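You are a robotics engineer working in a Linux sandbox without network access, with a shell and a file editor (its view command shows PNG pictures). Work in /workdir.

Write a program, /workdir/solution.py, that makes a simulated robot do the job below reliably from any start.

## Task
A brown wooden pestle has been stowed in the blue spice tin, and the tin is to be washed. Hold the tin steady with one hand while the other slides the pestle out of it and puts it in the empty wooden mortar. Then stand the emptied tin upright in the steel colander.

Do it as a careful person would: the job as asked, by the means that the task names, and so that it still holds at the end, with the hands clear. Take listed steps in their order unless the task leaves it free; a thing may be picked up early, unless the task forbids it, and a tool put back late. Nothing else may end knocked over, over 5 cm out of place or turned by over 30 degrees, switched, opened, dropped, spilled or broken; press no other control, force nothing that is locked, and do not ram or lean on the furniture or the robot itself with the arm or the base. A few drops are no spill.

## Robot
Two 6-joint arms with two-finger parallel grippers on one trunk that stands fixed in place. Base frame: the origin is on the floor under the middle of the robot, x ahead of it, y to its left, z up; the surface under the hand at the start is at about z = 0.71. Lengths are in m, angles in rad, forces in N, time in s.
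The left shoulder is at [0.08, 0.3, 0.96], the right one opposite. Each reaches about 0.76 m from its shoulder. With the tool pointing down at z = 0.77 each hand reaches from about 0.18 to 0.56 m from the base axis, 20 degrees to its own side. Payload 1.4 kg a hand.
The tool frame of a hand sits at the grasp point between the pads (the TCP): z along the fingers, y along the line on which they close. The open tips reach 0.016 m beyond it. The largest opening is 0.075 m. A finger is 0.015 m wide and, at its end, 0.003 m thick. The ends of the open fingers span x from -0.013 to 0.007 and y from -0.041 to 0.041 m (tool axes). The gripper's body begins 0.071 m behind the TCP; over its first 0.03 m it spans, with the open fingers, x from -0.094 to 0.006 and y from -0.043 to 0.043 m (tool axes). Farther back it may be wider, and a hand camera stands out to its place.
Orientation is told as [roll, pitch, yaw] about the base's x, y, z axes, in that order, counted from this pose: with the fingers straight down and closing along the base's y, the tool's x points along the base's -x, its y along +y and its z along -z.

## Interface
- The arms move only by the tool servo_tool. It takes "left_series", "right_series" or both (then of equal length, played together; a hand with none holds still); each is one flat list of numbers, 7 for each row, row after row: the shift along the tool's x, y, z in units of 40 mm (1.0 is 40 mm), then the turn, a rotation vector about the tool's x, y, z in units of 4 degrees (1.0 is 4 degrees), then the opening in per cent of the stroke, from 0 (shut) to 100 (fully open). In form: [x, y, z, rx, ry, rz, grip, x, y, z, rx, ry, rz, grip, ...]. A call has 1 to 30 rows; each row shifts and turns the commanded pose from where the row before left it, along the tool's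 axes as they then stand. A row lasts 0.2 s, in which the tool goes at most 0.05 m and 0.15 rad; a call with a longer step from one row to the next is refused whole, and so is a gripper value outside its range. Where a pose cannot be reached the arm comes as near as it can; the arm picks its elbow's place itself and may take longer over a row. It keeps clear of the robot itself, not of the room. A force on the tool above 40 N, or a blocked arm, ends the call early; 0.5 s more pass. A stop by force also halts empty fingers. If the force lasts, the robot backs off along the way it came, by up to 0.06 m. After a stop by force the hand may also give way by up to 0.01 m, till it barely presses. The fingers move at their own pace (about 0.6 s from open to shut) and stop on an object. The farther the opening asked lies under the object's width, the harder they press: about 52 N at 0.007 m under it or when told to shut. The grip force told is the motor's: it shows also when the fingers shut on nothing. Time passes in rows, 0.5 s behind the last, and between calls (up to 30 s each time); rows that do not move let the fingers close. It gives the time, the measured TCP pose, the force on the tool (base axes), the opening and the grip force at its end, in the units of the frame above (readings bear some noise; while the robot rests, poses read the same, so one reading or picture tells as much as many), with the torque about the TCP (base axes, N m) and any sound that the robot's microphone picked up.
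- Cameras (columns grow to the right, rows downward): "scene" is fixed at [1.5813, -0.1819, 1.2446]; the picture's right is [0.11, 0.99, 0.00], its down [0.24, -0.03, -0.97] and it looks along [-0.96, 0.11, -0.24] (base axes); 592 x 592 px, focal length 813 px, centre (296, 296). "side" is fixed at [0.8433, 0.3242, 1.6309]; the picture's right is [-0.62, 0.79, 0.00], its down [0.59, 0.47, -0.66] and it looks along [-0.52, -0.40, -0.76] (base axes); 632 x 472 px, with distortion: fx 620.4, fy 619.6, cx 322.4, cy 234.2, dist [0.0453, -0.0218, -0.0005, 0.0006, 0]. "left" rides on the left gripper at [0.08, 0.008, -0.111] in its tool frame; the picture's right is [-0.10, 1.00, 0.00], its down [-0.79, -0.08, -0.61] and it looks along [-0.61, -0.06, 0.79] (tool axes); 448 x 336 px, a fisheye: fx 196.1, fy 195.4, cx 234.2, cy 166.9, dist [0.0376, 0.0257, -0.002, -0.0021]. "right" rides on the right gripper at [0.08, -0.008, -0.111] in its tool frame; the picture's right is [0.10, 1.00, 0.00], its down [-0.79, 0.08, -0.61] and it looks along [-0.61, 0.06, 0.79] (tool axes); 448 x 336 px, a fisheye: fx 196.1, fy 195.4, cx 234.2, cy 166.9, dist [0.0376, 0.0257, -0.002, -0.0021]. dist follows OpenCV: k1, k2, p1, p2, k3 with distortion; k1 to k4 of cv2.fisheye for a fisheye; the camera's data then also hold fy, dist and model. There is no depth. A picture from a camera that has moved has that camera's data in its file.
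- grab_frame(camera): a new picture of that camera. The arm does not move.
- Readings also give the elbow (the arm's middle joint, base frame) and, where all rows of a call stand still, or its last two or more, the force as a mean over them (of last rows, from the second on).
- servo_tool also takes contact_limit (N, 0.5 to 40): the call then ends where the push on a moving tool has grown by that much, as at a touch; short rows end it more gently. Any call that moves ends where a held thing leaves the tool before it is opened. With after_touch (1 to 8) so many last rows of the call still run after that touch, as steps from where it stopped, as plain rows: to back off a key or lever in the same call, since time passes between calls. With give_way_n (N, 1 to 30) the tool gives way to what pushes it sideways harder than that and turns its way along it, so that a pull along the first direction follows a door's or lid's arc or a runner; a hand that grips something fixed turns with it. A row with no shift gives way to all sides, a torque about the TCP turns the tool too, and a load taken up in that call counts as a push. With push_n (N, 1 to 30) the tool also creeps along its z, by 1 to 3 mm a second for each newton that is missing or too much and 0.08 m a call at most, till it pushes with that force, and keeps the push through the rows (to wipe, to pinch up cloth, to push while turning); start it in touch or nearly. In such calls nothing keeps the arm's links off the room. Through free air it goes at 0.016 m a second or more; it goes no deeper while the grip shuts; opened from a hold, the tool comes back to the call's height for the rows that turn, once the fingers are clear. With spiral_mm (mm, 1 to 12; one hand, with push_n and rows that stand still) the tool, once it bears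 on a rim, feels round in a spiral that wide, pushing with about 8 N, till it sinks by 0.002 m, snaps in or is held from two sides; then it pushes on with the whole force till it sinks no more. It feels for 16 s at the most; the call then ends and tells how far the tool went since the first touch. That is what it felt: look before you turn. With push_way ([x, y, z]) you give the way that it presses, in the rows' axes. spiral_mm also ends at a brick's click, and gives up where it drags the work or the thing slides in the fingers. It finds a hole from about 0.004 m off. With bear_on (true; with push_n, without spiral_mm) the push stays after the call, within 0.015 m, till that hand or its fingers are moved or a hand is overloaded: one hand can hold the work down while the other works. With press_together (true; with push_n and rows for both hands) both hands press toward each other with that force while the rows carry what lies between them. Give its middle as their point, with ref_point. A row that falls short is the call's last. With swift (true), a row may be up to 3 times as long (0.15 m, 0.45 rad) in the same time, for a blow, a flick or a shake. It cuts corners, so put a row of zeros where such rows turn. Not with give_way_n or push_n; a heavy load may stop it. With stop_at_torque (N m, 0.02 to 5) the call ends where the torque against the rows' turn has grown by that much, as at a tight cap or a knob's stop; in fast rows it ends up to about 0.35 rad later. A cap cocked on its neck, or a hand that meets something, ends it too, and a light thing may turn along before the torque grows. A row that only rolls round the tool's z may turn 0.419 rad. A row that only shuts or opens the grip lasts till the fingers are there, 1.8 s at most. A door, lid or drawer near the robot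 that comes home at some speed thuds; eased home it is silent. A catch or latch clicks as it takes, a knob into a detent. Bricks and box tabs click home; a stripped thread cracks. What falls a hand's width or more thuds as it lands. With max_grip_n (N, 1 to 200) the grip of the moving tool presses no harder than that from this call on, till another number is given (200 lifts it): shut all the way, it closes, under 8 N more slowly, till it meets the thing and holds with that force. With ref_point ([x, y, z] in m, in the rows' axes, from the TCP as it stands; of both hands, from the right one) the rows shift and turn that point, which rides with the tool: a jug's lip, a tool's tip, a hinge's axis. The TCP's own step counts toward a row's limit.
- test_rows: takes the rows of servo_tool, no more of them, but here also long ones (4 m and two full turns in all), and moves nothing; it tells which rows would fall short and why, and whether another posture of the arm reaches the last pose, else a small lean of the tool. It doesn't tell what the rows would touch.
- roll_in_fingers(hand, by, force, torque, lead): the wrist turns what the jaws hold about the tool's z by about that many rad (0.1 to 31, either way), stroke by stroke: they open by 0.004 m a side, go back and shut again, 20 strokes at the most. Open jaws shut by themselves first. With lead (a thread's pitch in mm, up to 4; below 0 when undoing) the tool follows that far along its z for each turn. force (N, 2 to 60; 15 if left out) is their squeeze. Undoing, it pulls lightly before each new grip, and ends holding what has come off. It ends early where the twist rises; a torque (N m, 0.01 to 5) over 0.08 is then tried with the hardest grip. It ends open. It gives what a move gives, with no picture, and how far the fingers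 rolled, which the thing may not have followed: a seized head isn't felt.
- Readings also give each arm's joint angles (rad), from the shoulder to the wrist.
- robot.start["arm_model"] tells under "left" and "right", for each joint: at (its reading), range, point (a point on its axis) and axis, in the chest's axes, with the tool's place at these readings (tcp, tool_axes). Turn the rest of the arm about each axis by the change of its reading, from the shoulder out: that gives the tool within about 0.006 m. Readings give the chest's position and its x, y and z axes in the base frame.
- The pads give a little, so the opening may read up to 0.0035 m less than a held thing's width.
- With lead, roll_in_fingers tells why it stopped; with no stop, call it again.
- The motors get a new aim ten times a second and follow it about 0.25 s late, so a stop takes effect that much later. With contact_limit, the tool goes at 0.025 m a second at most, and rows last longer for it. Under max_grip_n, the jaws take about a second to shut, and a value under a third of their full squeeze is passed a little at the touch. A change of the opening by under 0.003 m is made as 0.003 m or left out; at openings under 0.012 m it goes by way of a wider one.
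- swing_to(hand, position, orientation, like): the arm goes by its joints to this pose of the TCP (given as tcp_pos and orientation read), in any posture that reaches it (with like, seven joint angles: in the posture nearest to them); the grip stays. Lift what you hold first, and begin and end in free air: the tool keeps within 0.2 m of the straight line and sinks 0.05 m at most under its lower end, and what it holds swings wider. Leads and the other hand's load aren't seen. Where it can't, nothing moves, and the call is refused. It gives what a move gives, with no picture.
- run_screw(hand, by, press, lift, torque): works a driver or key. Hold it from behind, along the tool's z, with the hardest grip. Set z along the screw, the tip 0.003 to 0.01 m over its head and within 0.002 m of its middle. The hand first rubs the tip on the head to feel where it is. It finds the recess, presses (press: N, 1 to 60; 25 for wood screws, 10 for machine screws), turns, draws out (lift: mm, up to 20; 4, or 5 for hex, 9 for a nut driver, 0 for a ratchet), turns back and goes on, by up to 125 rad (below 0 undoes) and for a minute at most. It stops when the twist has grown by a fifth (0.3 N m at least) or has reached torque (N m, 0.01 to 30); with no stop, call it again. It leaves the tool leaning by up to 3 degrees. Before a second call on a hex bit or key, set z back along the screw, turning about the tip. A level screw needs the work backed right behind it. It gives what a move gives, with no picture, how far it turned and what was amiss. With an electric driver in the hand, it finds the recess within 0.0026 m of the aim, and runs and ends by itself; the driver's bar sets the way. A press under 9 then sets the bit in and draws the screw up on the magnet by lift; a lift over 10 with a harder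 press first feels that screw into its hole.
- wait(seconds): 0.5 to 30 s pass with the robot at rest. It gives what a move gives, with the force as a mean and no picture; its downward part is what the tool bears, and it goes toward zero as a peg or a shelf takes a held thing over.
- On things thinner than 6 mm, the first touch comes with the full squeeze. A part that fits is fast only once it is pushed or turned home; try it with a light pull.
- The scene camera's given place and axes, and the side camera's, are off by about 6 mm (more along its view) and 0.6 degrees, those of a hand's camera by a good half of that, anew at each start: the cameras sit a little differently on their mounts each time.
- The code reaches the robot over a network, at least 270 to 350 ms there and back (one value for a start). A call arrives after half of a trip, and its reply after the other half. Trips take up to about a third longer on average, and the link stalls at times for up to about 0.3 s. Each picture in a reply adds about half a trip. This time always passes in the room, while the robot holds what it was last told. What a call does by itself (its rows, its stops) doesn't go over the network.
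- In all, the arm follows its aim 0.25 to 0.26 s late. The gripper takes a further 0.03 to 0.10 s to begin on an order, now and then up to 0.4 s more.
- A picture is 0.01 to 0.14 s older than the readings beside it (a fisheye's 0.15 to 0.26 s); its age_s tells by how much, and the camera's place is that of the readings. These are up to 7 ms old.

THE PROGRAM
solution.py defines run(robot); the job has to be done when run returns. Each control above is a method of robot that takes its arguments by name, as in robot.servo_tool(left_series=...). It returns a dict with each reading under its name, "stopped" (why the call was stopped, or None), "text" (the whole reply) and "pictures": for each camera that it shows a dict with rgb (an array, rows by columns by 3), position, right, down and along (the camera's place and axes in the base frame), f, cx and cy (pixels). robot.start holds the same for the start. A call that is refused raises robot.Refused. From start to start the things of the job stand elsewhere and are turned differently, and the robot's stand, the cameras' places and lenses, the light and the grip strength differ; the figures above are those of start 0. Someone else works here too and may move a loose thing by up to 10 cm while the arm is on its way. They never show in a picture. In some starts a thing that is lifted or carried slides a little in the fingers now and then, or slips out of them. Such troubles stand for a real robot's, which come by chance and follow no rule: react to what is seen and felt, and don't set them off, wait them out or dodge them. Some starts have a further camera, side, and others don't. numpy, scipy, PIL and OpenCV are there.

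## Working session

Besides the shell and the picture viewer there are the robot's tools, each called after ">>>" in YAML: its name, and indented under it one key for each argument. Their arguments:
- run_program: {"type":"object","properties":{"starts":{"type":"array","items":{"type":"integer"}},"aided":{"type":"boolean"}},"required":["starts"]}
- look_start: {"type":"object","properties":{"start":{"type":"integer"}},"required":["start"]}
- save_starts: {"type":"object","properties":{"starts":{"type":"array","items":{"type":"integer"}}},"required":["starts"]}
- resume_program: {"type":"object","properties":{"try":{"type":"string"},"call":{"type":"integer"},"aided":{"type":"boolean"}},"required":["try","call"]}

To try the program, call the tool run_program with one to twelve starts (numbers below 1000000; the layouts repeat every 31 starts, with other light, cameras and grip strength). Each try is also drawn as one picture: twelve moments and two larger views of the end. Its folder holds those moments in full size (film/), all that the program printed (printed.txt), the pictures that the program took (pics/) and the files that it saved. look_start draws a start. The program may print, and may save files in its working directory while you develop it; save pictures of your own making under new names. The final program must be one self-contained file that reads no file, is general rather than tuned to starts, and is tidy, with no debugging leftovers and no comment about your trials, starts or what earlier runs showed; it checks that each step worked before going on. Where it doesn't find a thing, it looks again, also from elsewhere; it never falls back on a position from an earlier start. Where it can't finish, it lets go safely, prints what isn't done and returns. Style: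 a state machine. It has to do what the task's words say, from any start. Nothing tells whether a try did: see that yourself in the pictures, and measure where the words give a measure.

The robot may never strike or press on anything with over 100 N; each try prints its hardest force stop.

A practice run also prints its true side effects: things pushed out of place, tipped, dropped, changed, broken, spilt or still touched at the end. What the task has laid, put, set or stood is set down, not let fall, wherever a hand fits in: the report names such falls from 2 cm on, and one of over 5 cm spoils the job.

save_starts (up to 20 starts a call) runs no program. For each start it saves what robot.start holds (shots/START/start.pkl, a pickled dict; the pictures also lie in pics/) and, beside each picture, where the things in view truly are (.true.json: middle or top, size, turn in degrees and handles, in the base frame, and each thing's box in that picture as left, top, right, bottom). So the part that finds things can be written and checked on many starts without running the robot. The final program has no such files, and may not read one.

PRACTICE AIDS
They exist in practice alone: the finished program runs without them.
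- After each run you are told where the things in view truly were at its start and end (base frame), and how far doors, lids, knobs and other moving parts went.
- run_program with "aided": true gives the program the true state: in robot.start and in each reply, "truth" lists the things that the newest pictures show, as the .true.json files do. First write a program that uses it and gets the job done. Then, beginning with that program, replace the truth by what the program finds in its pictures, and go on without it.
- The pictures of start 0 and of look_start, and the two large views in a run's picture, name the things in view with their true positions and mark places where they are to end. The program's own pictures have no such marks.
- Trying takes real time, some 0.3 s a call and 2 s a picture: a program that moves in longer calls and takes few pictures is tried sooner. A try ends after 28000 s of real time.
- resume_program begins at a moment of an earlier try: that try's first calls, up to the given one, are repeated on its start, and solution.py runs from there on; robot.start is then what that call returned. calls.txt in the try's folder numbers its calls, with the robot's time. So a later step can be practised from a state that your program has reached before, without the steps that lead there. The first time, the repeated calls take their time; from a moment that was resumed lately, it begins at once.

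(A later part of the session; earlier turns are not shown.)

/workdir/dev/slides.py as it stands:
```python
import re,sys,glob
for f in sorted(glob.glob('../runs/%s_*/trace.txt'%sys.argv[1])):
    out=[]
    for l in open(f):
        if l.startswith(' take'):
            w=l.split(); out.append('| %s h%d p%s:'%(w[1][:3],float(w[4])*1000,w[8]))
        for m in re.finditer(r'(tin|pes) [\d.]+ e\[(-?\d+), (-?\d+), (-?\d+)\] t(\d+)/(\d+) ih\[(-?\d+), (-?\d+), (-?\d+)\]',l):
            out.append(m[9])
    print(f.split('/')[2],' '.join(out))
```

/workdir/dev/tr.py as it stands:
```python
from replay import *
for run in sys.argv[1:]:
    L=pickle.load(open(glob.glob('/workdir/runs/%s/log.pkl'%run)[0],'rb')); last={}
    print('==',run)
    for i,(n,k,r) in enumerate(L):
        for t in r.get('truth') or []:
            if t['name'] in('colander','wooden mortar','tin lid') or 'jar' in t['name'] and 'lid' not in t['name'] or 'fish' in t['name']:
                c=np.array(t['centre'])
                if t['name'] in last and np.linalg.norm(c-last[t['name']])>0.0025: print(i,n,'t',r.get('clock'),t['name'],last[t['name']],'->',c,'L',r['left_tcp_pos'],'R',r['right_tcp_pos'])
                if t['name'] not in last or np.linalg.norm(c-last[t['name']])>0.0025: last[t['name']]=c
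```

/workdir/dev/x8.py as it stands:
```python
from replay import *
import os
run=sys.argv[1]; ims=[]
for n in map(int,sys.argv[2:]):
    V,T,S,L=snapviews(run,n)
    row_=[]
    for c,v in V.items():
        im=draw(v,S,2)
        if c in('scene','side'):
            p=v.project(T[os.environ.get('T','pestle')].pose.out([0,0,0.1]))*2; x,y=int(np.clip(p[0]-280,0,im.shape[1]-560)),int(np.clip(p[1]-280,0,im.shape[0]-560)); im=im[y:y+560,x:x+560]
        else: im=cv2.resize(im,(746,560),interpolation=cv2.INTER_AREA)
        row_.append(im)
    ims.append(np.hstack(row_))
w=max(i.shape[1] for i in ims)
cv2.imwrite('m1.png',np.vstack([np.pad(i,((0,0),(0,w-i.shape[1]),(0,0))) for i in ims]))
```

>>> run_program:
  starts: [2,7,12,25,20,18,26,16,22,28,17,29]
  aided: true

```text
start 2: the program ran to its end; ended at 377 s after 273 calls; force stops 0; side effects: none; picture: runs/015_start2/film.png
truly, at the start (base frame, m): anise tin middle [0.59, -0.062, 0.79], turned -90.0 degrees; wooden pestle middle [0.59, -0.062, 0.826], turned -90.0 degrees; wooden mortar middle [0.63, -0.314, 0.761], turned -4.0 degrees; colander middle [0.486, 0.251, 0.772], turned -161.0 degrees
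truly, at the end (base frame, m): anise tin middle [0.491, 0.253, 0.812], turned -27.0 degrees; wooden pestle middle [0.598, -0.328, 0.818], turned -93.0 degrees; wooden mortar middle [0.63, -0.314, 0.761], turned -4.0 degrees; colander middle [0.486, 0.251, 0.772], turned -161.0 degrees; tin lid middle [0.47, -0.462, 0.72], turned -90.0 degrees
#122 injected ('place_tin', 0.5) [0.56  0.111 0.94 ] 0.0
#122 place_tin: the tin slipped out of the left hand
#273 Done: the pestle is in the mortar and the tin stands in the colander.

start 7: the program ran to its end; ended at 308 s after 183 calls; force stops 0; side effects: caddy tipped; caddy was dropped, not set down; picture: runs/015_start7/film.png
truly, at the start (base frame, m): anise tin middle [0.636, 0.0, 0.79], turned -90.0 degrees; wooden pestle middle [0.636, 0.0, 0.826], turned -90.0 degrees; wooden mortar middle [0.492, -0.195, 0.761], turned 126.0 degrees; colander middle [0.499, 0.331, 0.772], turned 136.0 degrees; tin lid middle [0.516, -0.4, 0.72], turned -90.0 degrees; wind guard middle [0.5, -0.715, 0.809], turned -90.0 degrees; clay pot middle [0.495, -0.735, 0.844], turned -115.0 degrees
truly, at the end (base frame, m): anise tin middle [0.743, 0.027, 0.745], turned -114.0 degrees; wooden pestle middle [0.462, -0.178, 0.817], turned -114.0 degrees; wooden mortar middle [0.492, -0.195, 0.761], turned 126.0 degrees; colander middle [0.499, 0.331, 0.772], turned 136.0 degrees; tin lid middle [0.516, -0.4, 0.72], turned -90.0 degrees
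#93 fetch_pestle: the right hand was stopped: row 20 (row 20: the arm would meet the robot's body; short by 0.004 m and 0.035 rad)
#126 take_tin: the tin slid in the fingers
#160 injected ('place_tin', 0.35) [0.61  0.093 0.9  ] 0.0
#160 place_tin: the tin slipped out of the left hand
#167 bring_tin: no hand can get at the tin
#171 bring_tin: no hand can get at the tin
#175 bring_tin: no hand can get at the tin
#179 bring_tin: no hand can get at the tin
#183 Not done: the tin does not stand in the colander.

start 12: the program ran to its end; ended at 210 s after 137 calls; force stops 0; side effects: caddy tipped; caddy was dropped, not set down; picture: runs/015_start12/film.png
truly, at the start (base frame, m): anise tin middle [0.609, 0.0, 0.79], turned -90.0 degrees; wooden pestle middle [0.609, 0.0, 0.826], turned -90.0 degrees; wooden mortar middle [0.657, -0.336, 0.761], turned -45.0 degrees; colander middle [0.544, 0.359, 0.772], turned -91.0 degrees; tin lid middle [0.489, -0.4, 0.72], turned -90.0 degrees; bottle cap middle [0.843, -0.342, 0.902], turned -90.0 degrees
truly, at the end (base frame, m): anise tin middle [0.746, 0.003, 0.745], turned -121.0 degrees; wooden pestle middle [0.639, -0.368, 0.819], turned -160.0 degrees; wooden mortar middle [0.657, -0.336, 0.761], turned -45.0 degrees; colander middle [0.544, 0.359, 0.772], turned -91.0 degrees; tin lid middle [0.489, -0.4, 0.72], turned -90.0 degrees
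truly, parts that move: cartridge lock slides from 0 (shut) to 42 (open) mm: -0 at the start, -0 to -0 on the way, -0 at the end
#114 injected ('place_tin', 0.35) [0.612 0.08  0.895] 0.0
#114 place_tin: the tin slipped out of the left hand
#121 bring_tin: no hand can get at the tin
#125 bring_tin: no hand can get at the tin
#129 bring_tin: no hand can get at the tin
#133 bring_tin: no hand can get at the tin
#137 Not done: the tin does not stand in the colander.

start 25: the program ran to its end; ended at 307 s after 187 calls; force stops 0; side effects: none; picture: runs/015_start25/film.png
truly, at the start (base frame, m): anise tin middle [0.519, 0.05, 0.79], turned -90.0 degrees; wooden pestle middle [0.519, 0.05, 0.826], turned -90.0 degrees; wooden mortar middle [0.598, -0.224, 0.761], turned -82.0 degrees; colander middle [0.467, 0.39, 0.772], turned -90.0 degrees; tin lid middle [0.399, -0.35, 0.72], turned -90.0 degrees; bottle cap middle [0.753, -0.292, 0.902], turned -90.0 degrees; fish sauce bottle middle [0.753, -0.292, 0.81], turned -90.0 degrees; jar lid middle [0.744, -0.192, 0.785], turned -20.0 degrees; wind guard middle [0.5, -0.665, 0.809], turned -90.0 degrees; sugar jar middle [0.743, -0.192, 0.746], turned -20.0 degrees; clay pot middle [0.495, -0.685, 0.844], turned -115.0 degrees; jar lid middle [0.748, -0.103, 0.785], turned -80.0 degrees; gas stove middle [0.499, -0.713, 0.76], turned -90.0 degrees; salt jar middle [0.748, -0.102, 0.746], turned -80.0 degrees
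truly, at the end (base frame, m): anise tin middle [0.454, 0.407, 0.812], turned 165.0 degrees; wooden pestle middle [0.57, -0.202, 0.819], turned 167.0 degrees; wooden mortar middle [0.598, -0.224, 0.761], turned -82.0 degrees; colander middle [0.467, 0.39, 0.772], turned -90.0 degrees; tin lid middle [0.399, -0.35, 0.72], turned -90.0 degrees
#88 injected ('place_tin', 0.4) [0.533 0.161 0.919] 0.0
#88 place_tin: the tin slipped out of the left hand
#162 place_tin: the place for the tin is not where it was
#187 Done: the pestle is in the mortar and the tin stands in the colander.

start 20: the program ran to its end; ended at 208 s after 140 calls; force stops 0; side effects: caddy tipped; caddy was dropped, not set down; picture: runs/015_start20/film.png
truly, at the start (base frame, m): anise tin middle [0.6, 0.0, 0.79], turned -90.0 degrees; wooden pestle middle [0.6, 0.0, 0.826], turned -90.0 degrees; wooden mortar middle [0.629, -0.225, 0.761], turned -134.0 degrees; colander middle [0.49, 0.333, 0.772], turned -21.0 degrees; tin lid middle [0.48, -0.4, 0.72], turned -90.0 degrees; wind guard middle [0.45, -0.715, 0.809], turned -90.0 degrees; clay pot middle [0.445, -0.735, 0.844], turned -115.0 degrees; bottle cap middle [0.834, -0.342, 0.902], turned -90.0 degrees; jar lid middle [0.825, -0.242, 0.785], turned -20.0 degrees
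truly, at the end (base frame, m): anise tin middle [0.722, 0.018, 0.745], turned -119.0 degrees; wooden pestle middle [0.604, -0.249, 0.818], turned -70.0 degrees; wooden mortar middle [0.629, -0.225, 0.761], turned -134.0 degrees; colander middle [0.49, 0.333, 0.772], turned -21.0 degrees; tin lid middle [0.48, -0.4, 0.72], turned -90.0 degrees
#117 injected ('place_tin', 0.35) [0.588 0.086 0.899] 0.0
#117 place_tin: the tin slipped out of the left hand
#124 bring_tin: no hand can get at the tin
#128 bring_tin: no hand can get at the tin
#132 bring_tin: no hand can get at the tin
#136 bring_tin: no hand can get at the tin
#140 Not done: the tin does not stand in the colander.

start 18: the program ran to its end; ended at 233 s after 124 calls; force stops 0; side effects: caddy tipped; caddy was dropped, not set down; picture: runs/015_start18/film.png
truly, at the start (base frame, m): anise tin middle [0.59, -0.045, 0.79], turned -90.0 degrees; wooden pestle middle [0.59, -0.045, 0.826], turned -90.0 degrees; wooden mortar middle [0.625, -0.352, 0.761], turned -101.0 degrees; colander middle [0.529, 0.312, 0.772], turned 95.0 degrees; tin lid middle [0.47, -0.445, 0.72], turned -90.0 degrees; jar lid middle [0.815, -0.287, 0.785], turned -20.0 degrees; bottle cap middle [0.824, -0.387, 0.902], turned -90.0 degrees; wind guard middle [0.5, -0.715, 0.809], turned -90.0 degrees; sugar jar middle [0.814, -0.287, 0.746], turned -20.0 degrees; jar lid middle [0.819, -0.198, 0.785], turned -80.0 degrees; fish sauce bottle middle [0.824, -0.387, 0.81], turned -90.0 degrees; clay pot middle [0.495, -0.735, 0.844], turned -115.0 degrees
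truly, at the end (base frame, m): anise tin middle [0.725, 0.016, 0.745], turned -112.0 degrees; wooden pestle middle [0.609, -0.383, 0.818], turned -165.0 degrees; wooden mortar middle [0.625, -0.352, 0.761], turned -101.0 degrees; colander middle [0.529, 0.312, 0.772], turned 95.0 degrees; tin lid middle [0.47, -0.445, 0.72], turned -90.0 degrees
#14 hold_tin: the tin is not where it was
#106 injected ('place_tin', 0.4) [0.591 0.083 0.91 ] 0.0
#106 place_tin: the tin slipped out of the left hand
#112 bring_tin: no hand can get at the tin
#115 bring_tin: no hand can get at the tin
#118 bring_tin: no hand can get at the tin
#121 bring_tin: no hand can get at the tin
#124 Not done: the tin does not stand in the colander.

start 26: the program ran to its end; ended at 436 s after 245 calls; force stops 0; side effects: caddy tipped; picture: runs/015_start26/film.png
truly, at the start (base frame, m): anise tin middle [0.59, -0.067, 0.79], turned -90.0 degrees; wooden pestle middle [0.59, -0.067, 0.826], turned -90.0 degrees; wooden mortar middle [0.55, -0.307, 0.761], turned 79.0 degrees; colander middle [0.502, 0.212, 0.772], turned 90.0 degrees; tin lid middle [0.47, -0.467, 0.72], turned -90.0 degrees; jar lid middle [0.815, -0.309, 0.785], turned -20.0 degrees; wind guard middle [0.5, -0.715, 0.809], turned -90.0 degrees; jar lid middle [0.819, -0.22, 0.785], turned -80.0 degrees; bottle cap middle [0.824, -0.409, 0.902], turned -90.0 degrees; sugar jar middle [0.814, -0.309, 0.746], turned -20.0 degrees; clay pot middle [0.495, -0.735, 0.844], turned -115.0 degrees
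truly, at the end (base frame, m): anise tin middle [0.463, -0.025, 0.745], turned 25.0 degrees; wooden pestle middle [0.528, -0.334, 0.818], turned -119.0 degrees; wooden mortar middle [0.55, -0.307, 0.761], turned 79.0 degrees; colander middle [0.502, 0.212, 0.772], turned 90.0 degrees; tin lid middle [0.47, -0.467, 0.72], turned -90.0 degrees
#89 injected ('place_tin', 0.3) [ 0.572 -0.044  0.869] 0.0
#89 place_tin: the tin slipped out of the left hand
#245 Not done: the tin does not stand in the colander.

start 16: the program ran to its end; ended at 283 s after 144 calls; force stops 0; side effects: pestle on the floor; picture: runs/015_start16/film.png
truly, at the start (base frame, m): anise tin middle [0.64, -0.153, 0.79], turned -90.0 degrees; wooden pestle middle [0.64, -0.153, 0.826], turned -90.0 degrees; wooden mortar middle [0.586, -0.385, 0.761], turned 118.0 degrees; colander middle [0.583, 0.078, 0.772], turned 85.0 degrees
truly, at the end (base frame, m): anise tin middle [0.543, -0.178, 0.79], turned -140.0 degrees; wooden pestle middle [0.354, -0.434, 0.023], turned 109.0 degrees; wooden mortar middle [0.588, -0.385, 0.761], turned 118.0 degrees; colander middle [0.583, 0.078, 0.772], turned 85.0 degrees
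#116 injected ('place_pestle', 0.45) [ 0.632 -0.305  0.98 ] 0.0
#116 place_pestle: the pestle slipped out of the right hand
#123 not found: pestle
#129 not found: pestle
#135 not found: pestle
#136 look_elsewhere: the right hand cannot reach [ 0.38 -0.2   1.08]
#141 not found: pestle
#144 Not done: the pestle is not in the mortar.
#144 Not done: the tin does not stand in the colander.

start 22: the program ran to its end; ended at 282 s after 200 calls; force stops 0; side effects: none; picture: runs/015_start22/film.png
truly, at the start (base frame, m): anise tin middle [0.64, -0.085, 0.79], turned -90.0 degrees; wooden pestle middle [0.64, -0.085, 0.826], turned -90.0 degrees; wooden mortar middle [0.694, -0.398, 0.761], turned -69.0 degrees; colander middle [0.534, 0.235, 0.772], turned 128.0 degrees; tin lid middle [0.52, -0.485, 0.72], turned -90.0 degrees; wind guard middle [0.55, -0.715, 0.809], turned -90.0 degrees
truly, at the end (base frame, m): anise tin middle [0.537, 0.234, 0.812], turned -76.0 degrees; wooden pestle middle [0.66, -0.389, 0.818], turned -55.0 degrees; wooden mortar middle [0.694, -0.398, 0.761], turned -69.0 degrees; colander middle [0.534, 0.235, 0.772], turned 128.0 degrees; tin lid middle [0.52, -0.485, 0.72], turned -90.0 degrees
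truly, parts that move: cartridge lock slides from 0 (shut) to 42 (open) mm: -0 at the start, -0 to -0 on the way, -0 at the end
#48 grip_pestle: the right hand was stopped: row 1 (row 1: the arm would meet the other arm; short by 0.013 m and 0.017 rad)
#90 injected ('place_pestle', 0.45) [ 0.721 -0.256  0.977] 0.0
#90 place_pestle: the pestle slipped out of the right hand
#200 Done: the pestle is in the mortar and the tin stands in the colander.

start 28: the program ran to its end; ended at 166 s after 109 calls; force stops 0; side effects: none; picture: runs/015_start28/film.png
truly, at the start (base frame, m): anise tin middle [0.59, -0.095, 0.79], turned -90.0 degrees; wooden pestle middle [0.59, -0.095, 0.826], turned -90.0 degrees; wooden mortar middle [0.643, -0.349, 0.761], turned 62.0 degrees; colander middle [0.468, 0.172, 0.772], turned 171.0 degrees
truly, at the end (base frame, m): anise tin middle [0.471, 0.169, 0.812], turned -100.0 degrees; wooden pestle middle [0.613, -0.366, 0.818], turned -83.0 degrees; wooden mortar middle [0.643, -0.349, 0.761], turned 62.0 degrees; colander middle [0.468, 0.172, 0.772], turned 171.0 degrees; tin lid middle [0.47, -0.495, 0.72], turned -90.0 degrees
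#109 Done: the pestle is in the mortar and the tin stands in the colander.

start 17: the program ran to its end; ended at 161 s after 112 calls; force stops 0; side effects: none; picture: runs/015_start17/film.png
truly, at the start (base frame, m): anise tin middle [0.501, 0.0, 0.79], turned -90.0 degrees; wooden pestle middle [0.501, 0.0, 0.826], turned -90.0 degrees; wooden mortar middle [0.456, -0.205, 0.761], turned -154.0 degrees; colander middle [0.4, 0.26, 0.772], turned 87.0 degrees; tin lid middle [0.381, -0.4, 0.72], turned -90.0 degrees; bottle cap middle [0.735, -0.342, 0.902], turned -90.0 degrees; jar lid middle [0.726, -0.242, 0.785], turned -20.0 degrees; fish sauce bottle middle [0.735, -0.342, 0.81], turned -90.0 degrees; sugar jar middle [0.725, -0.242, 0.746], turned -20.0 degrees; jar lid middle [0.73, -0.153, 0.785], turned -80.0 degrees; salt jar middle [0.73, -0.152, 0.746], turned -80.0 degrees; wind guard middle [0.45, -0.715, 0.809], turned -90.0 degrees; clay pot middle [0.445, -0.735, 0.844], turned -115.0 degrees
truly, at the end (base frame, m): anise tin middle [0.405, 0.259, 0.812], turned -90.0 degrees; wooden pestle middle [0.447, -0.239, 0.818], turned -132.0 degrees; wooden mortar middle [0.456, -0.205, 0.761], turned -154.0 degrees; colander middle [0.4, 0.26, 0.772], turned 87.0 degrees; tin lid middle [0.381, -0.4, 0.72], turned -90.0 degrees
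#112 Done: the pestle is in the mortar and the tin stands in the colander.

start 29: the program ran to its end; ended at 155 s after 105 calls; force stops 0; side effects: none; picture: runs/015_start29/film.png
truly, at the start (base frame, m): anise tin middle [0.59, -0.073, 0.79], turned -90.0 degrees; wooden pestle middle [0.59, -0.073, 0.826], turned -90.0 degrees; wooden mortar middle [0.62, -0.209, 0.761], turned 173.0 degrees; colander middle [0.49, 0.208, 0.772], turned 102.0 degrees; tin lid middle [0.47, -0.473, 0.72], turned -90.0 degrees; jar lid middle [0.815, -0.315, 0.785], turned -20.0 degrees; wind guard middle [0.5, -0.715, 0.809], turned -90.0 degrees; jar lid middle [0.819, -0.226, 0.785], turned -80.0 degrees; sugar jar middle [0.814, -0.315, 0.746], turned -20.0 degrees; bottle cap middle [0.824, -0.415, 0.902], turned -90.0 degrees; clay pot middle [0.495, -0.735, 0.844], turned -115.0 degrees
truly, at the end (base frame, m): anise tin middle [0.496, 0.207, 0.812], turned -73.0 degrees; wooden pestle middle [0.609, -0.243, 0.818], turned -103.0 degrees; wooden mortar middle [0.62, -0.209, 0.761], turned 173.0 degrees; colander middle [0.49, 0.208, 0.772], turned 103.0 degrees; tin lid middle [0.47, -0.473, 0.72], turned -90.0 degrees
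#105 Done: the pestle is in the mortar and the tin stands in the colander.
```

```bash
cd /workdir; sed -n '/STATE draw_pestle/,/STATE take_tin/p' runs/015_start7/trace.txt | cut -c1-250 | sed -E 's/col [^|]*\| tin [^|]*\| //'; echo; for s in 25 18 28 17 29 26; do grep look runs/015_start$s/trace.txt | sed -n '1p;4p;$p' | cut -c1-220; done
```

```text
STATE draw_pestle #55 cpu 18
  #56 r n20 at [ 0.568 -0.034  1.073] miss [24.   2.3  4.6] [ 0.   4.3 -0.3] F [5.3, 2.5, 1.0] w 0.0406 
  #59 look mor 0.47 e[4, 5, 0] | pes 0.67 e[0, 2, -5] t15/15 ih[-4, -3, 198] r[3, -9, -28][-5.4, 2.7, 6.0]
  #60 r n4 at [ 0.572 -0.04   1.087] miss [ 2.3 -0.4  0.5] [-0.1  0.8  0.3] F [4.7, 3.1, 0.1] w 0.0406 
  #63 look mor 0.49 e[3, 5, 0] | pes 0.67 e[-1, 1, -4] t20/19 ih[-3, -3, 198] r[3, -8, -29][-4.8, 2.3, 5.8]
STATE place_pestle #63 cpu 19
 place pestle [ 0.02  -0.011  0.031] az 0 lean 150 cost 0.06
  #64 r n29 at [ 0.413 -0.134  1.007] miss [-1.4  8.6  6.4] [-0.3 -2.3  0.6] F [0.3, 0.6, -0.7] w 0.0406 
  #67 look mor 0.53 e[3, 5, 0] | pes 0.74 e[-2, 1, -5] t40/40 ih[-8, -7, 190] r[9, -6, -31][-7.8, 0.3, 3.9]
  #68 r n2 at [ 0.405 -0.146  1.001] miss [ 0.  -1.5  0.4] [ 0.1 -0.2  0.7] F [1.3, 1.0, -4.4] w 0.0406 
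  #71 look mor 0.53 e[3, 5, 0] | pes 0.76 e[-1, 3, -4] t38/37 ih[-8, -7, 190] r[9, -6, -31][-7.5, 0.6, 3.4]
  #72 r n6 at [ 0.407 -0.142  0.944] miss [0.5 2.6 2.1] [-0.2  0.4 -0.3] F [0.3, -1.1, 1.5] w 0.0406 
  #75 look mor 0.50 e[3, 5, 0] | pes 0.71 e[0, 2, -5] t37/37 ih[-5, -4, 198] r[12, -4, -24][-8.3, 2.9, 2.4]
  #76 r n5 at [ 0.405 -0.143  0.912] miss [-0.9 -1.5  1.5] [ 0.4  0.1 -0.2] F [0.8, 0.4, 1.7] w 0.0406 
  #79 look mor 0.51 e[3, 5, 0] | pes 0.67 e[0, 2, -5] t37/39 ih[-5, -5, 198] r[14, -4, -23][-8.2, 3.3, 2.1]
  #80 r n8 at [ 0.405 -0.145  0.899] miss [-15.8  -8.3  -1.7] [ 0.2  2.8 -2.3] F [0.8, 2.2, -2.0] w 0.0406 stopped in row 3 (right hand): the force on the tool changed by as much as was asked; the commanded pose now lies on the row's line, as far alo
  #82 r n5 at [ 0.379 -0.137  0.949] miss [-11.4  -1.3   0.1] [ 0.4 -1.6  1.9] F [1.2, -0.7, 0.4] w 0.0748 
  #83 r n4 at [ 0.323 -0.127  0.957] miss [ 0.4  1.1 -2. ] [-0.3  0.2  0.5] F [2.4, 2.7, -0.6] w 0.0748 
  #84 r n20 at [ 0.3   -0.322  1.047] miss [ 1.3 -1.8  2.7] [ 0.4  1.4 -0.3] F [-1.9, 1.5, -2.5] w 0.0748 
STATE survey #84 cpu 23
  #88 look mor 0.40 e[4, 5, 0] | pes 0.27 e[-18, 12, 11] t44/50 l[-2, 4, -9][0.5, 1.1, 0.4] r[14, 4, -19][-5.3, 0.6, 4.5]
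  #88 look mor 0.63 e[4, 4, 0] | pes 0.32 e[-12, 2, 8] t49/50 l[-2, 4, -9][0.5, 1.1, 0.3] r[14, 12, -18][0.7, 3.1, 4.8]
  #88 look mor 0.62 e[4, 4, 0] | pes 0.34 e[-336, -77, -77] t85/50 l[-2, 4, -9][0.5, 1.1, 0.3] r[15, 12, -18][0.7, 3.1, 4.8]
  #88 look mor 0.63 e[4, 4, 0] | pes 0.31 e[-336, -76, -76] t85/50 l[-2, 4, -9][0.5, 1.1, 0.3] r[15, 12, -18][0.7, 3.1, 4.8]
STATE fetch_pestle #88 cpu 36
  #90 l n6 at [0.576 0.015 0.803] miss [ 8.2 -1.1  1.2] [-0.1  0.9  0.1] F [5.0, -3.7, -4.2] w 0.0751 
  #91 l n26 at [0.297 0.319 1.054] miss [ 0.9 -1.9 -4.3] [-0.3 -0.9 -0.1] F [2.1, -0.2, 2.0] w 0.0751 
 take pestle right h 0.16 az -179.5739058115534 pitch 120 cost 0.54
  #93 r n33 at [ 0.058 -0.166  0.903] miss [ 41.7 -88.7 -57.9] [-27.9 -21.9  56. ] F [1.2, 3.5, 1.4] w 0.0647 row 20 (row 20: the arm would meet the robot's body; short by 0.004 m and 0.035 rad)
fetch_pestle: the right hand was stopped: row 20 (row 20: the arm would meet the robot's body; short by 0.004 m and 0.035 rad)
STATE recover #93 cpu 39
  #95 r n19 at [ 0.298 -0.321  1.051] miss [ 1.4  0.1 -2.3] [-0.2 -0.4 -0.6] F [3.6, -1.4, 1.1] w 0.0748 
STATE survey #95 cpu 40
  #99 look mor 0.68 e[4, 6, 0] | pes 0.24 e[-336, -76, -76] t85/50 l[5, -1, -8][-0.6, 0.7, 0.3] r[15, 12, -19][0.4, 3.9, 4.5]
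  #99 look mor 0.68 e[3, 6, 0] | pes 0.51 e[0, -8, 0] t52/50 l[5, -1, -7][-0.6, 0.7, 0.4] r[12, 14, -18][0.2, 3.8, 4.3]
  #99 look mor 0.68 e[4, 6, 0] | pes 0.15 e[-66, -113, -88] t91/50 l[5, 0, -8][-0.6, 0.7, 0.3] r[15, 12, -19][0.4, 3.9, 4.5]
  #99 look mor 0.68 e[4, 6, 0] | pes 0.52 e[1, -6, -2] t51/50 l[5, -1, -7][-0.7, 0.8, 0.4] r[13, 14, -18][0.3, 3.8, 4.3]
STATE take_tin #99 cpu 53

  #3 look mor 0.64 e[1, 1, 1] | col 0.62 e[-5, -2, -2] | tin 0.52 e[0, 0, 0] t0/0 | pes 0.72 e[0, 4, -4] t3/0 l[-1, -1, -6][-2.2, -2.0, -1.6] r[5, -1, -2][-1.6, 3.1, -1.9]
  #14 look mor 0.48 e[1, 2, 1] | col 0.47 e[-4, -2, -2] | tin 0.51 e[0, 0, 0] t0/0 | pes 0.64 e[0, 4, -5] t3/0 l[-4, 1, 11][0.7, -3.4, -1.4]
  #187 look mor 0.66 e[2, 2, 1] | col 0.61 e[-4, -2, -2] | tin 0.70 e[0, -1, -8] t2/0 | pes 0.69 e[5, 0, -5] t47/48 l[1, 2, -3][-1.1, -2.0, -1.7] r[15, -2, -12][-0.2, 3.9, -2.3]
  #3 look mor 0.60 e[0, -6, 0] | col 0.54 e[1, -4, -2] | tin 0.49 e[-1, -6, 0] t0/0 | pes 0.70 e[-1, -11, -1] t4/0 l[1, -5, 0][0.3, -2.6, 3.5] r[-3, -5, 1][-1.3, 0.8, 0.4]
  #14 look mor 0.39 e[1, -6, 0] | col 0.36 e[2, -5, -2] | tin 0.34 e[-1, -50, 0] t0/0 | pes 0.22 e[-2, -36, -2] t10/0 l[-13, -9, 13][-1.2, 0.7, 0.9]
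  #124 look mor 0.70 e[-2, -1, 1] | col 0.64 e[1, -3, -2] | tin 0.50 e[-5, -1, -3] t93/91 | pes 0.45 e[5, -23, 2] t46/50 l[5, 1, 3][-1.7, -1.2, 3.5] r[7, -3, -5][-0.5, 1.6, 1.0]
  #3 look mor 0.50 e[-10, -6, 1] | col 0.55 e[-5, -4, -2] | tin 0.60 e[-7, -6, 0] t0/0 | pes 0.71 e[-9, 6, -4] t4/0 l[2, -3, -7][-1.6, 0.8, -0.5] r[0, 1, 5][-0.6, 0.6, 3.3]
  #14 look mor 0.35 e[-8, -6, 1] | col 0.17 e[-40, -21, -2] | tin 0.50 e[-7, -3, 0] t0/0 | pes 0.50 e[-9, 4, -4] t4/0 l[-4, 2, -5][1.9, 0.9, -2.0]
  #109 look mor 0.57 e[-6, -5, 1] | col 0.63 e[-7, -8, -2] | tin 0.70 e[-5, -10, -8] t2/0 | pes 0.52 e[-4, -15, 1] t50/49 l[-5, -9, -10][-1.8, 0.6, -0.0] r[-7, -8, -7][-0.2, -2.9, 3.9]
  #3 look mor 0.63 e[0, -9, 1] | col 0.65 e[-1, -8, -2] | tin 0.37 e[-3, -8, 0] t0/0 | pes 0.68 e[-3, -13, -3] t3/0 l[0, -7, -8][0.4, -2.6, -0.6] r[8, -5, -9][2.4, -0.6, -1.2]
  #14 look mor 0.33 e[0, -10, 1] | col 0.36 e[0, -10, -2] | tin 0.56 e[-3, -9, 0] t0/0 | pes 0.55 e[-2, -13, -3] t3/0 l[-10, -11, 13][-0.8, 0.5, 0.2]
  #112 look mor 0.60 e[0, -10, 1] | col 0.68 e[-1, -12, -2] | tin 0.64 e[-1, -14, -8] t1/0 | pes 0.47 e[-2, -12, -2] t47/50 l[1, -9, -5][0.7, -1.8, 0.0] r[11, -9, -7][3.1, -0.4, -0.7]
  #3 look mor 0.51 e[-2, -1, 0] | col 0.54 e[-3, 3, -2] | tin 0.49 e[-2, 1, 0] t0/0 | pes 0.75 e[-1, 2, -3] t0/0 l[-1, 3, -7][-1.2, -0.9, -1.0] r[4, -4, -1][-1.9, 0.7, 3.6]
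  #14 look mor 0.49 e[-2, 2, 0] | col 0.27 e[-4, 5, -2] | tin 0.64 e[2, 1, 0] t0/0 | pes 0.46 e[-1, 2, -2] t0/0 l[0, 3, -5][1.9, 0.2, -1.1]
  #105 look mor 0.61 e[-3, 2, 0] | col 0.52 e[-4, 3, -2] | tin 0.74 e[-2, 1, -7] t2/0 | pes 0.62 e[-1, -3, -5] t46/49 l[1, 7, -6][-1.1, 0.1, -1.0] r[-4, 1, -6][-2.2, 0.1, 1.7]
  #3 look mor 0.59 e[0, -3, 1] | col 0.54 e[-2, -2, -2] | tin 0.53 e[-1, -3, 0] t0/0 | pes 0.66 e[-1, -8, -4] t4/0 l[1, -3, -6][-0.6, -0.4, 2.5] r[7, -7, -5][-1.4, 1.8, 3.3]
  #14 look mor 0.49 e[1, -4, 1] | col 0.30 e[-3, -2, -2] | tin 0.66 e[-2, -3, 0] t0/0 | pes 0.41 e[-1, -8, -4] t4/0 l[0, 1, -4][-1.4, 3.2, -0.1]
  #245 look mor 0.65 e[0, -4, 1] | col 0.67 e[-4, -4, -2] | tin 0.69 e[-1, -7, -3] t91/91 | pes 0.58 e[2, -10, -5] t46/50 l[1, -3, -8][-2.1, 1.0, 2.4] r[7, -8, -6][-1.6, 2.8, 2.3]
```

```bash
cd /workdir; sed -n '/injected/,$p' runs/015_start26/trace.txt | sed -E 's/mor [^|]*\| col [^|]*\| //; s/\| pes [^l]*( [lr]\[)/\1/' | grep -v ' n[0-9]* at ' | cut -c1-140 | awk '{k=$1} /look/{if(k==p){buf=$0;next}} {if(buf)print buf; buf=""; p=k; if($0!~/look/)print; else buf=$0}' | head -70
```

```text
injected ('place_tin', 0.3) [ 0.572 -0.044  0.869] 0.0
place_tin: the tin slipped out of the left hand
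STATE recover #89 cpu 25
STATE survey #92 cpu 26
  #95 look tin 0.65 e[-18, 4, -2] t91/91  l[2, -5, -9][-2.0, 0.5, 2.2] r[8, -12, -10][-1.6, 1.8, 2.5]
STATE take_tin #95 cpu 35
STATE bring_tin #95 cpu 35
 take tin right h 0.05 az -23.99559696024134 pitch 45 cost 0.70
  #99 look tin 0.72 e[-2, -3, -2] t89/91  r[-5, -8, -13][-4.1, -0.2, 1.7]
  #102 look tin 0.72 e[-3, -3, -2] t89/91  r[-6, -6, -12][-4.7, 0.4, 1.9]
  #105 look tin 0.58 e[-3, -3, -2] t89/91  r[-8, -4, -12][-4.6, 0.5, 1.8]
  #108 look tin 0.30 e[-2, -3, -2] t89/91  r[-8, -4, -12][-4.8, 0.7, 1.7]
  #111 look tin 0.32 e[-1, -3, 0] t88/91  r[-8, -4, -12][-4.8, 0.7, 1.7]
 took 0.071 None
  #114 look tin 0.32 e[2, -3, 2] t90/93 ih[2, -3, 40]  r[-8, -4, -13][-4.8, 0.7, 1.7]
 place tin [ 0.495 -0.101  0.746] az 120 lean 120 cost 1.45
  #119 look tin 0.24 e[-19, -8, -13] t89/87 ih[-3, -12, 49]  r[-9, -4, -10][-4.2, -1.6, 2.0]
  #122 look tin 0.24 e[-22, -8, -15] t88/85 ih[-4, -15, 49]  r[-10, -4, -11][-4.6, -1.8, 2.1]
  #125 look tin 0.24 e[-24, -8, -17] t87/84 ih[-3, -16, 49]  r[-10, -4, -12][-4.9, -1.6, 2.2]
STATE survey #132 cpu 51
  #135 look tin 0.63 e[-1, -7, -3] t91/91  l[1, -4, -9][-2.1, 0.9, 2.3] r[3, -7, -6][-1.7, 2.5, 2.1]
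STATE take_tin #135 cpu 52
STATE bring_tin #135 cpu 52
 take tin right h 0.1 az 114.4175130353267 pitch 45 cost 0.27
  #139 look tin 0.64 e[-2, -7, -3] t92/91  r[1, -11, -9][-2.6, 1.1, 1.4]
  #142 look tin 0.40 e[-2, -7, -3] t92/91  r[0, -10, -9][-3.8, 1.3, 1.5]
  #145 look tin 0.36 e[-2, -7, -3] t92/91  r[4, -10, -8][-2.0, 1.2, 1.2]
  #148 look tin 0.17 e[-1, -6, -3] t92/91  r[4, -10, -8][-2.0, 1.3, 1.1]
  #151 look tin 0.29 e[-9, -7, -8] t95/91  r[3, -10, -8][-2.1, 1.3, 1.3]
 took 0.0662 None
  #154 look tin 0.26 e[-11, -8, -8] t95/91 ih[16, -3, 94]  r[3, -10, -8][-2.1, 1.3, 1.3]
 place tin [ 0.495 -0.101  0.746] az 90 lean 120 cost 1.11
  #157 look tin 0.30 e[-14, -8, -11] t86/81 ih[13, 6, 94]  r[2, -9, -16][-3.7, 2.4, 1.9]
  #160 look tin 0.29 e[-16, -8, -11] t86/82 ih[15, 7, 95]  r[2, -9, -16][-3.7, 2.4, 2.0]
  #163 look tin 0.28 e[-17, -8, -13] t87/83 ih[15, 8, 94]  r[2, -9, -16][-3.9, 2.5, 1.9]
STATE survey #168 cpu 71
  #171 look tin 0.65 e[-2, -7, -3] t91/91  l[1, -4, -9][-2.2, 1.1, 2.3] r[6, -10, -6][-1.6, 2.9, 2.1]
STATE take_tin #171 cpu 71
STATE bring_tin #171 cpu 71
 take tin right h 0.1 az 114.45267082926493 pitch 45 cost 0.29
  #175 look tin 0.64 e[-2, -7, -3] t91/91  r[0, -12, -9][-2.5, 1.2, 1.3]
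  #178 look tin 0.39 e[-2, -7, -4] t92/91  r[0, -11, -9][-3.9, 1.2, 1.5]
  #181 look tin 0.44 e[-2, -7, -3] t92/91  r[3, -11, -8][-2.2, 1.2, 1.1]
  #184 look tin 0.19 e[-2, -7, -3] t92/91  r[3, -11, -8][-2.3, 1.2, 1.1]
  #187 look tin 0.27 e[-9, -8, -8] t95/91  r[3, -11, -8][-2.3, 1.2, 1.0]
 took 0.0662 None
  #190 look tin 0.27 e[-11, -7, -8] t95/91 ih[15, -3, 93]  r[3, -11, -8][-2.4, 1.4, 1.1]
 place tin [ 0.495 -0.101  0.746] az 120 lean 120 cost 1.12
  #193 look tin 0.30 e[-14, -8, -9] t88/84 ih[15, 3, 92]  r[1, -10, -15][-3.9, 2.5, 1.7]
  #196 look tin 0.26 e[-15, -8, -11] t87/83 ih[16, 3, 91]  r[0, -10, -16][-4.0, 2.5, 1.8]
  #199 look tin 0.25 e[-18, -8, -14] t87/83 ih[17, 3, 92]  r[-1, -10, -16][-4.1, 2.4, 2.1]
STATE survey #206 cpu 90
  #209 look tin 0.61 e[-1, -7, -3] t91/91  l[1, -3, -8][-2.2, 1.1, 2.3] r[7, -9, -7][-1.5, 2.7, 2.4]
STATE take_tin #209 cpu 90
STATE bring_tin #209 cpu 90
 take tin right h 0.1 az 113.53159028683926 pitch 45 cost 0.27
  #213 look tin 0.56 e[-1, -7, -3] t91/91  r[3, -12, -9][-2.4, 1.3, 1.9]
  #216 look tin 0.40 e[-1, -7, -4] t91/91  r[1, -11, -9][-3.5, 1.5, 2.0]
  #219 look tin 0.39 e[-2, -7, -3] t91/91  r[4, -11, -8][-2.2, 0.7, 1.1]
  #222 look tin 0.17 e[-1, -7, -3] t91/91  r[3, -11, -8][-2.2, 0.6, 1.3]
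  #225 look tin 0.23 e[-9, -8, -8] t95/91  r[4, -11, -8][-2.3, 0.7, 1.2]
 took 0.0662 None
  #228 look tin 0.24 e[-11, -7, -8] t95/91 ih[16, -3, 93]  r[4, -11, -8][-2.3, 0.8, 1.2]
 place tin [ 0.495 -0.101  0.746] az 90 lean 120 cost 1.12
  #231 look tin 0.29 e[-14, -8, -11] t85/81 ih[12, 4, 94]  r[0, -10, -16][-4.3, 2.3, 2.5]
  #234 look tin 0.28 e[-16, -8, -12] t86/82 ih[14, 5, 94]  r[0, -10, -14][-4.0, 2.1, 2.5]
  #237 look tin 0.28 e[-16, -9, -13] t87/83 ih[15, 5, 94]  r[0, -10, -15][-4.2, 2.2, 2.5]
STATE survey #242 cpu 110
  #245 look tin 0.69 e[-1, -7, -3] t91/91  l[1, -3, -8][-2.1, 1.0, 2.4] r[7, -8, -6][-1.6, 2.8, 2.3]
STATE take_tin #245 cpu 110
```

```bash
cd /workdir/dev; python slides.py '01[45]' | cut -c1-200; sed -n 1,16p ../runs/015_start18/trace.txt | cut -c1-230; python tr.py 015_start18 | head; T=tin python x8.py 015_start18 11 14
```

```text
014_start0 | tin h90 p14: | pes h204 p45: 209 209 209 209 208 208 | tin h125 p45: 125 | tin h125 p45: 129 125 125 133 136
014_start1 | tin h90 p14: | pes h204 p25: 204 203 202 201 201 202 | tin h128 p40: 132
014_start10 | tin h90 p14: | pes h204 p45: | pes h192 p40: 199 199 191 191 196 196 | tin h125 p45: 125 125 125 125 133
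014_start12 | tin h100 p14: | pes h192 p25: | tin h90 p14: | pes h204 p25: 204 204 203 203 203 204 | tin h125 p45: 127 126 126 127 127
014_start13 | tin h90 p14: | pes h204 p45: 209 209 | pes h204 p25: 205 205 202 203 205 206 | tin h125 p45: 126 126 131 132 134
014_start14 | tin h90 p14: | pes h204 p45: 208 208 | tin h125 p45: 130 134 134 134 133
014_start15 | tin h90 p14: | pes h204 p45: 208 | pes h185 p40: | pes h185 p50: | pes h135 p60: | pes h185 p40: | pes h185 p50:
014_start19 | tin h90 p14: | pes h204 p45: 209 | tin h125 p45: 149
014_start2 | tin h90 p14: | pes h204 p45: 208 208 211 211 211 211 | tin h125 p45: 130
014_start3 | tin h90 p14: | pes h204 p35: 206 206 207 205 206 205 | tin h133 p35: 140 | tin h120 p30: 122 120 120 119 | tin h125 p45: 128 128 128 128 130
014_start5 | tin h90 p14: | pes h204 p40: 209 206 212 211 211 210 | tin h125 p45: 130 | tin h100 p40: 104 107 106 107 | tin h125 p45: 147 | tin h125 p45: 129 128 127 134 136
014_start6 | tin h90 p14: | pes h204 p45: 215 215 215 214 214 214 | tin h125 p45: 127 | tin h100 p100: 106 112 112 96 110 112 99 98 97 92 98 96 98 97 97 98 98 99 98 | tin h125 p45: 127 127 128 130 126
015_start12 | tin h100 p14: | pes h192 p25: 191 191 190 190 189 189 | tin h125 p45: 129
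015_start16 | tin h130 p14: 131 1 131 2 130 5 131 2 | tin h90 p14: | pes h204 p45: 207 207
015_start17 | tin h90 p14: | pes h204 p45: 208 208 208 208 208 207 | tin h125 p45: 129 129 129 130 130
015_start18 | tin h90 p14: | tin h90 p14: | pes h204 p45: 208 208 209 209 209 209 | tin h128 p40: 132
015_start2 | tin h90 p14: | pes h204 p45: 211 211 210 209 209 209 | tin h125 p45: 130 | tin h50 p75: 51 38 38 36 | tin h100 p60: 106 102 102 104 | tin h125 p45: 127 126 127 127 127
015_start20 | tin h90 p14: | pes h204 p45: 205 209 209 209 213 | tin h125 p45: 129
015_start22 | tin h90 p14: | pes h204 p45: | pes h204 p45: 210 210 | pes h185 p60: 184 181 182 184 184 | tin h140 p30: 140 141 141 141 141
015_start25 | tin h100 p14: | pes h192 p25: 185 185 188 189 186 186 | tin h125 p45: 129 | tin h100 p45: 99 100 99 102 99 98 91 89 89 | tin h125 p45: 128 130 127 128 131 136 136 136 136 136 137
015_start26 | tin h90 p14: | pes h198 p45: 204 204 207 207 207 207 | tin h125 p45: 129 | tin h50 p45: 40 49 49 50 48 48 51 49 49 50 49 47 50 49 | tin h100 p45: 94 94 95 94 | tin h100 p45: 93 92 91 92 
015_start28 | tin h90 p14: | pes h204 p45: 212 212 209 213 211 211 | tin h133 p35: 134 134 134 134 134
015_start29 | tin h90 p14: | pes h204 p45: 206 209 209 209 209 212 | tin h128 p40: 133 133 133 133 133
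015_start7 | tin h90 p14: | pes h204 p45: 198 198 190 190 198 198 | pes h160 p120: | tin h125 p45: 148 | tin h125 p45: 128
STATE survey #0 cpu 1
  #3 look mor 0.60 e[0, -6, 0] | col 0.54 e[1, -4, -2] | tin 0.49 e[-1, -6, 0] t0/0 | pes 0.70 e[-1, -11, -1] t4/0 l[1, -5, 0][0.3, -2.6, 3.5] r[-3, -5, 1][-1.3, 0.8, 0.4]
STATE hold_tin #3 cpu 2
  #4 r n8 at [ 0.3   -0.32   1.051] miss [-0.4 -0.4 -0.7] [ 0.1 -0.1 -0.1] F [2.6, 0.2, 1.7] w 0.075 
 take tin left h 0.09 az -70 pitch 14 cost 0.76
  #6 l n25 at [ 0.57  -0.003  0.942] miss [ 0.9 -1.5  0.7] [ 0.1 -0.  -0.2] F [1.7, -0.6, 1.9] w 0.075 
  #8 look mor 0.37 e[1, -7, 0] | col 0.36 e[2, -5, -2] | tin 0.50 e[-1, -3, 0] t0/0 | pes 0.42 e[-1, -11, 0] t4/0 l[-9, -8, 9][-0.3, 0.9, 2.3]
  #9 l n8 at [ 0.571 -0.     0.876] miss [-2.8 -0.1  0.8] [0.3 0.  0.1] F [-1.2, -0.8, 2.4] w 0.075 
  #11 look mor 0.37 e[1, -7, 0] | col 0.35 e[2, -5, -2] | tin 0.46 e[-1, -6, 0] t0/0 | pes 0.30 e[-1, -10, 0] t4/0 l[-12, -9, 12][-1.1, 1.1, 1.9]
  #12 l n7 at [ 0.569 -0.002  0.809] miss [ 3.7 -1.7  0.7] [ 0.5 -0.  -0.2] F [-4.6, 0.5, 3.0] w 0.075 
  #14 look mor 0.39 e[1, -6, 0] | col 0.36 e[2, -5, -2] | tin 0.34 e[-1, -50, 0] t0/0 | pes 0.22 e[-2, -36, -2] t10/0 l[-13, -9, 13][-1.2, 0.7, 0.9]
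hold_tin: the tin is not where it was
STATE recover #14 cpu 13
  #15 l n29 at [0.299 0.319 1.054] miss [-1.2 -1.1 -3.2] [-0.6 -1.5 -0.2] F [4.0, -0.6, 2.6] w 0.075 
STATE survey #15 cpu 15
  #18 look mor 0.72 e[0, -8, 0] | col 0.57 e[2, -9, -2] | tin 0.18 e[-2, -48, 0] t0/0 | pes 0.36 e[-2, -34, -2] t10/0 l[-2, -11, 11][-1.0, -1.4, 3.8] r[8, -11, -7][-0.4, 2.3, 0.8]
== 015_start18
```

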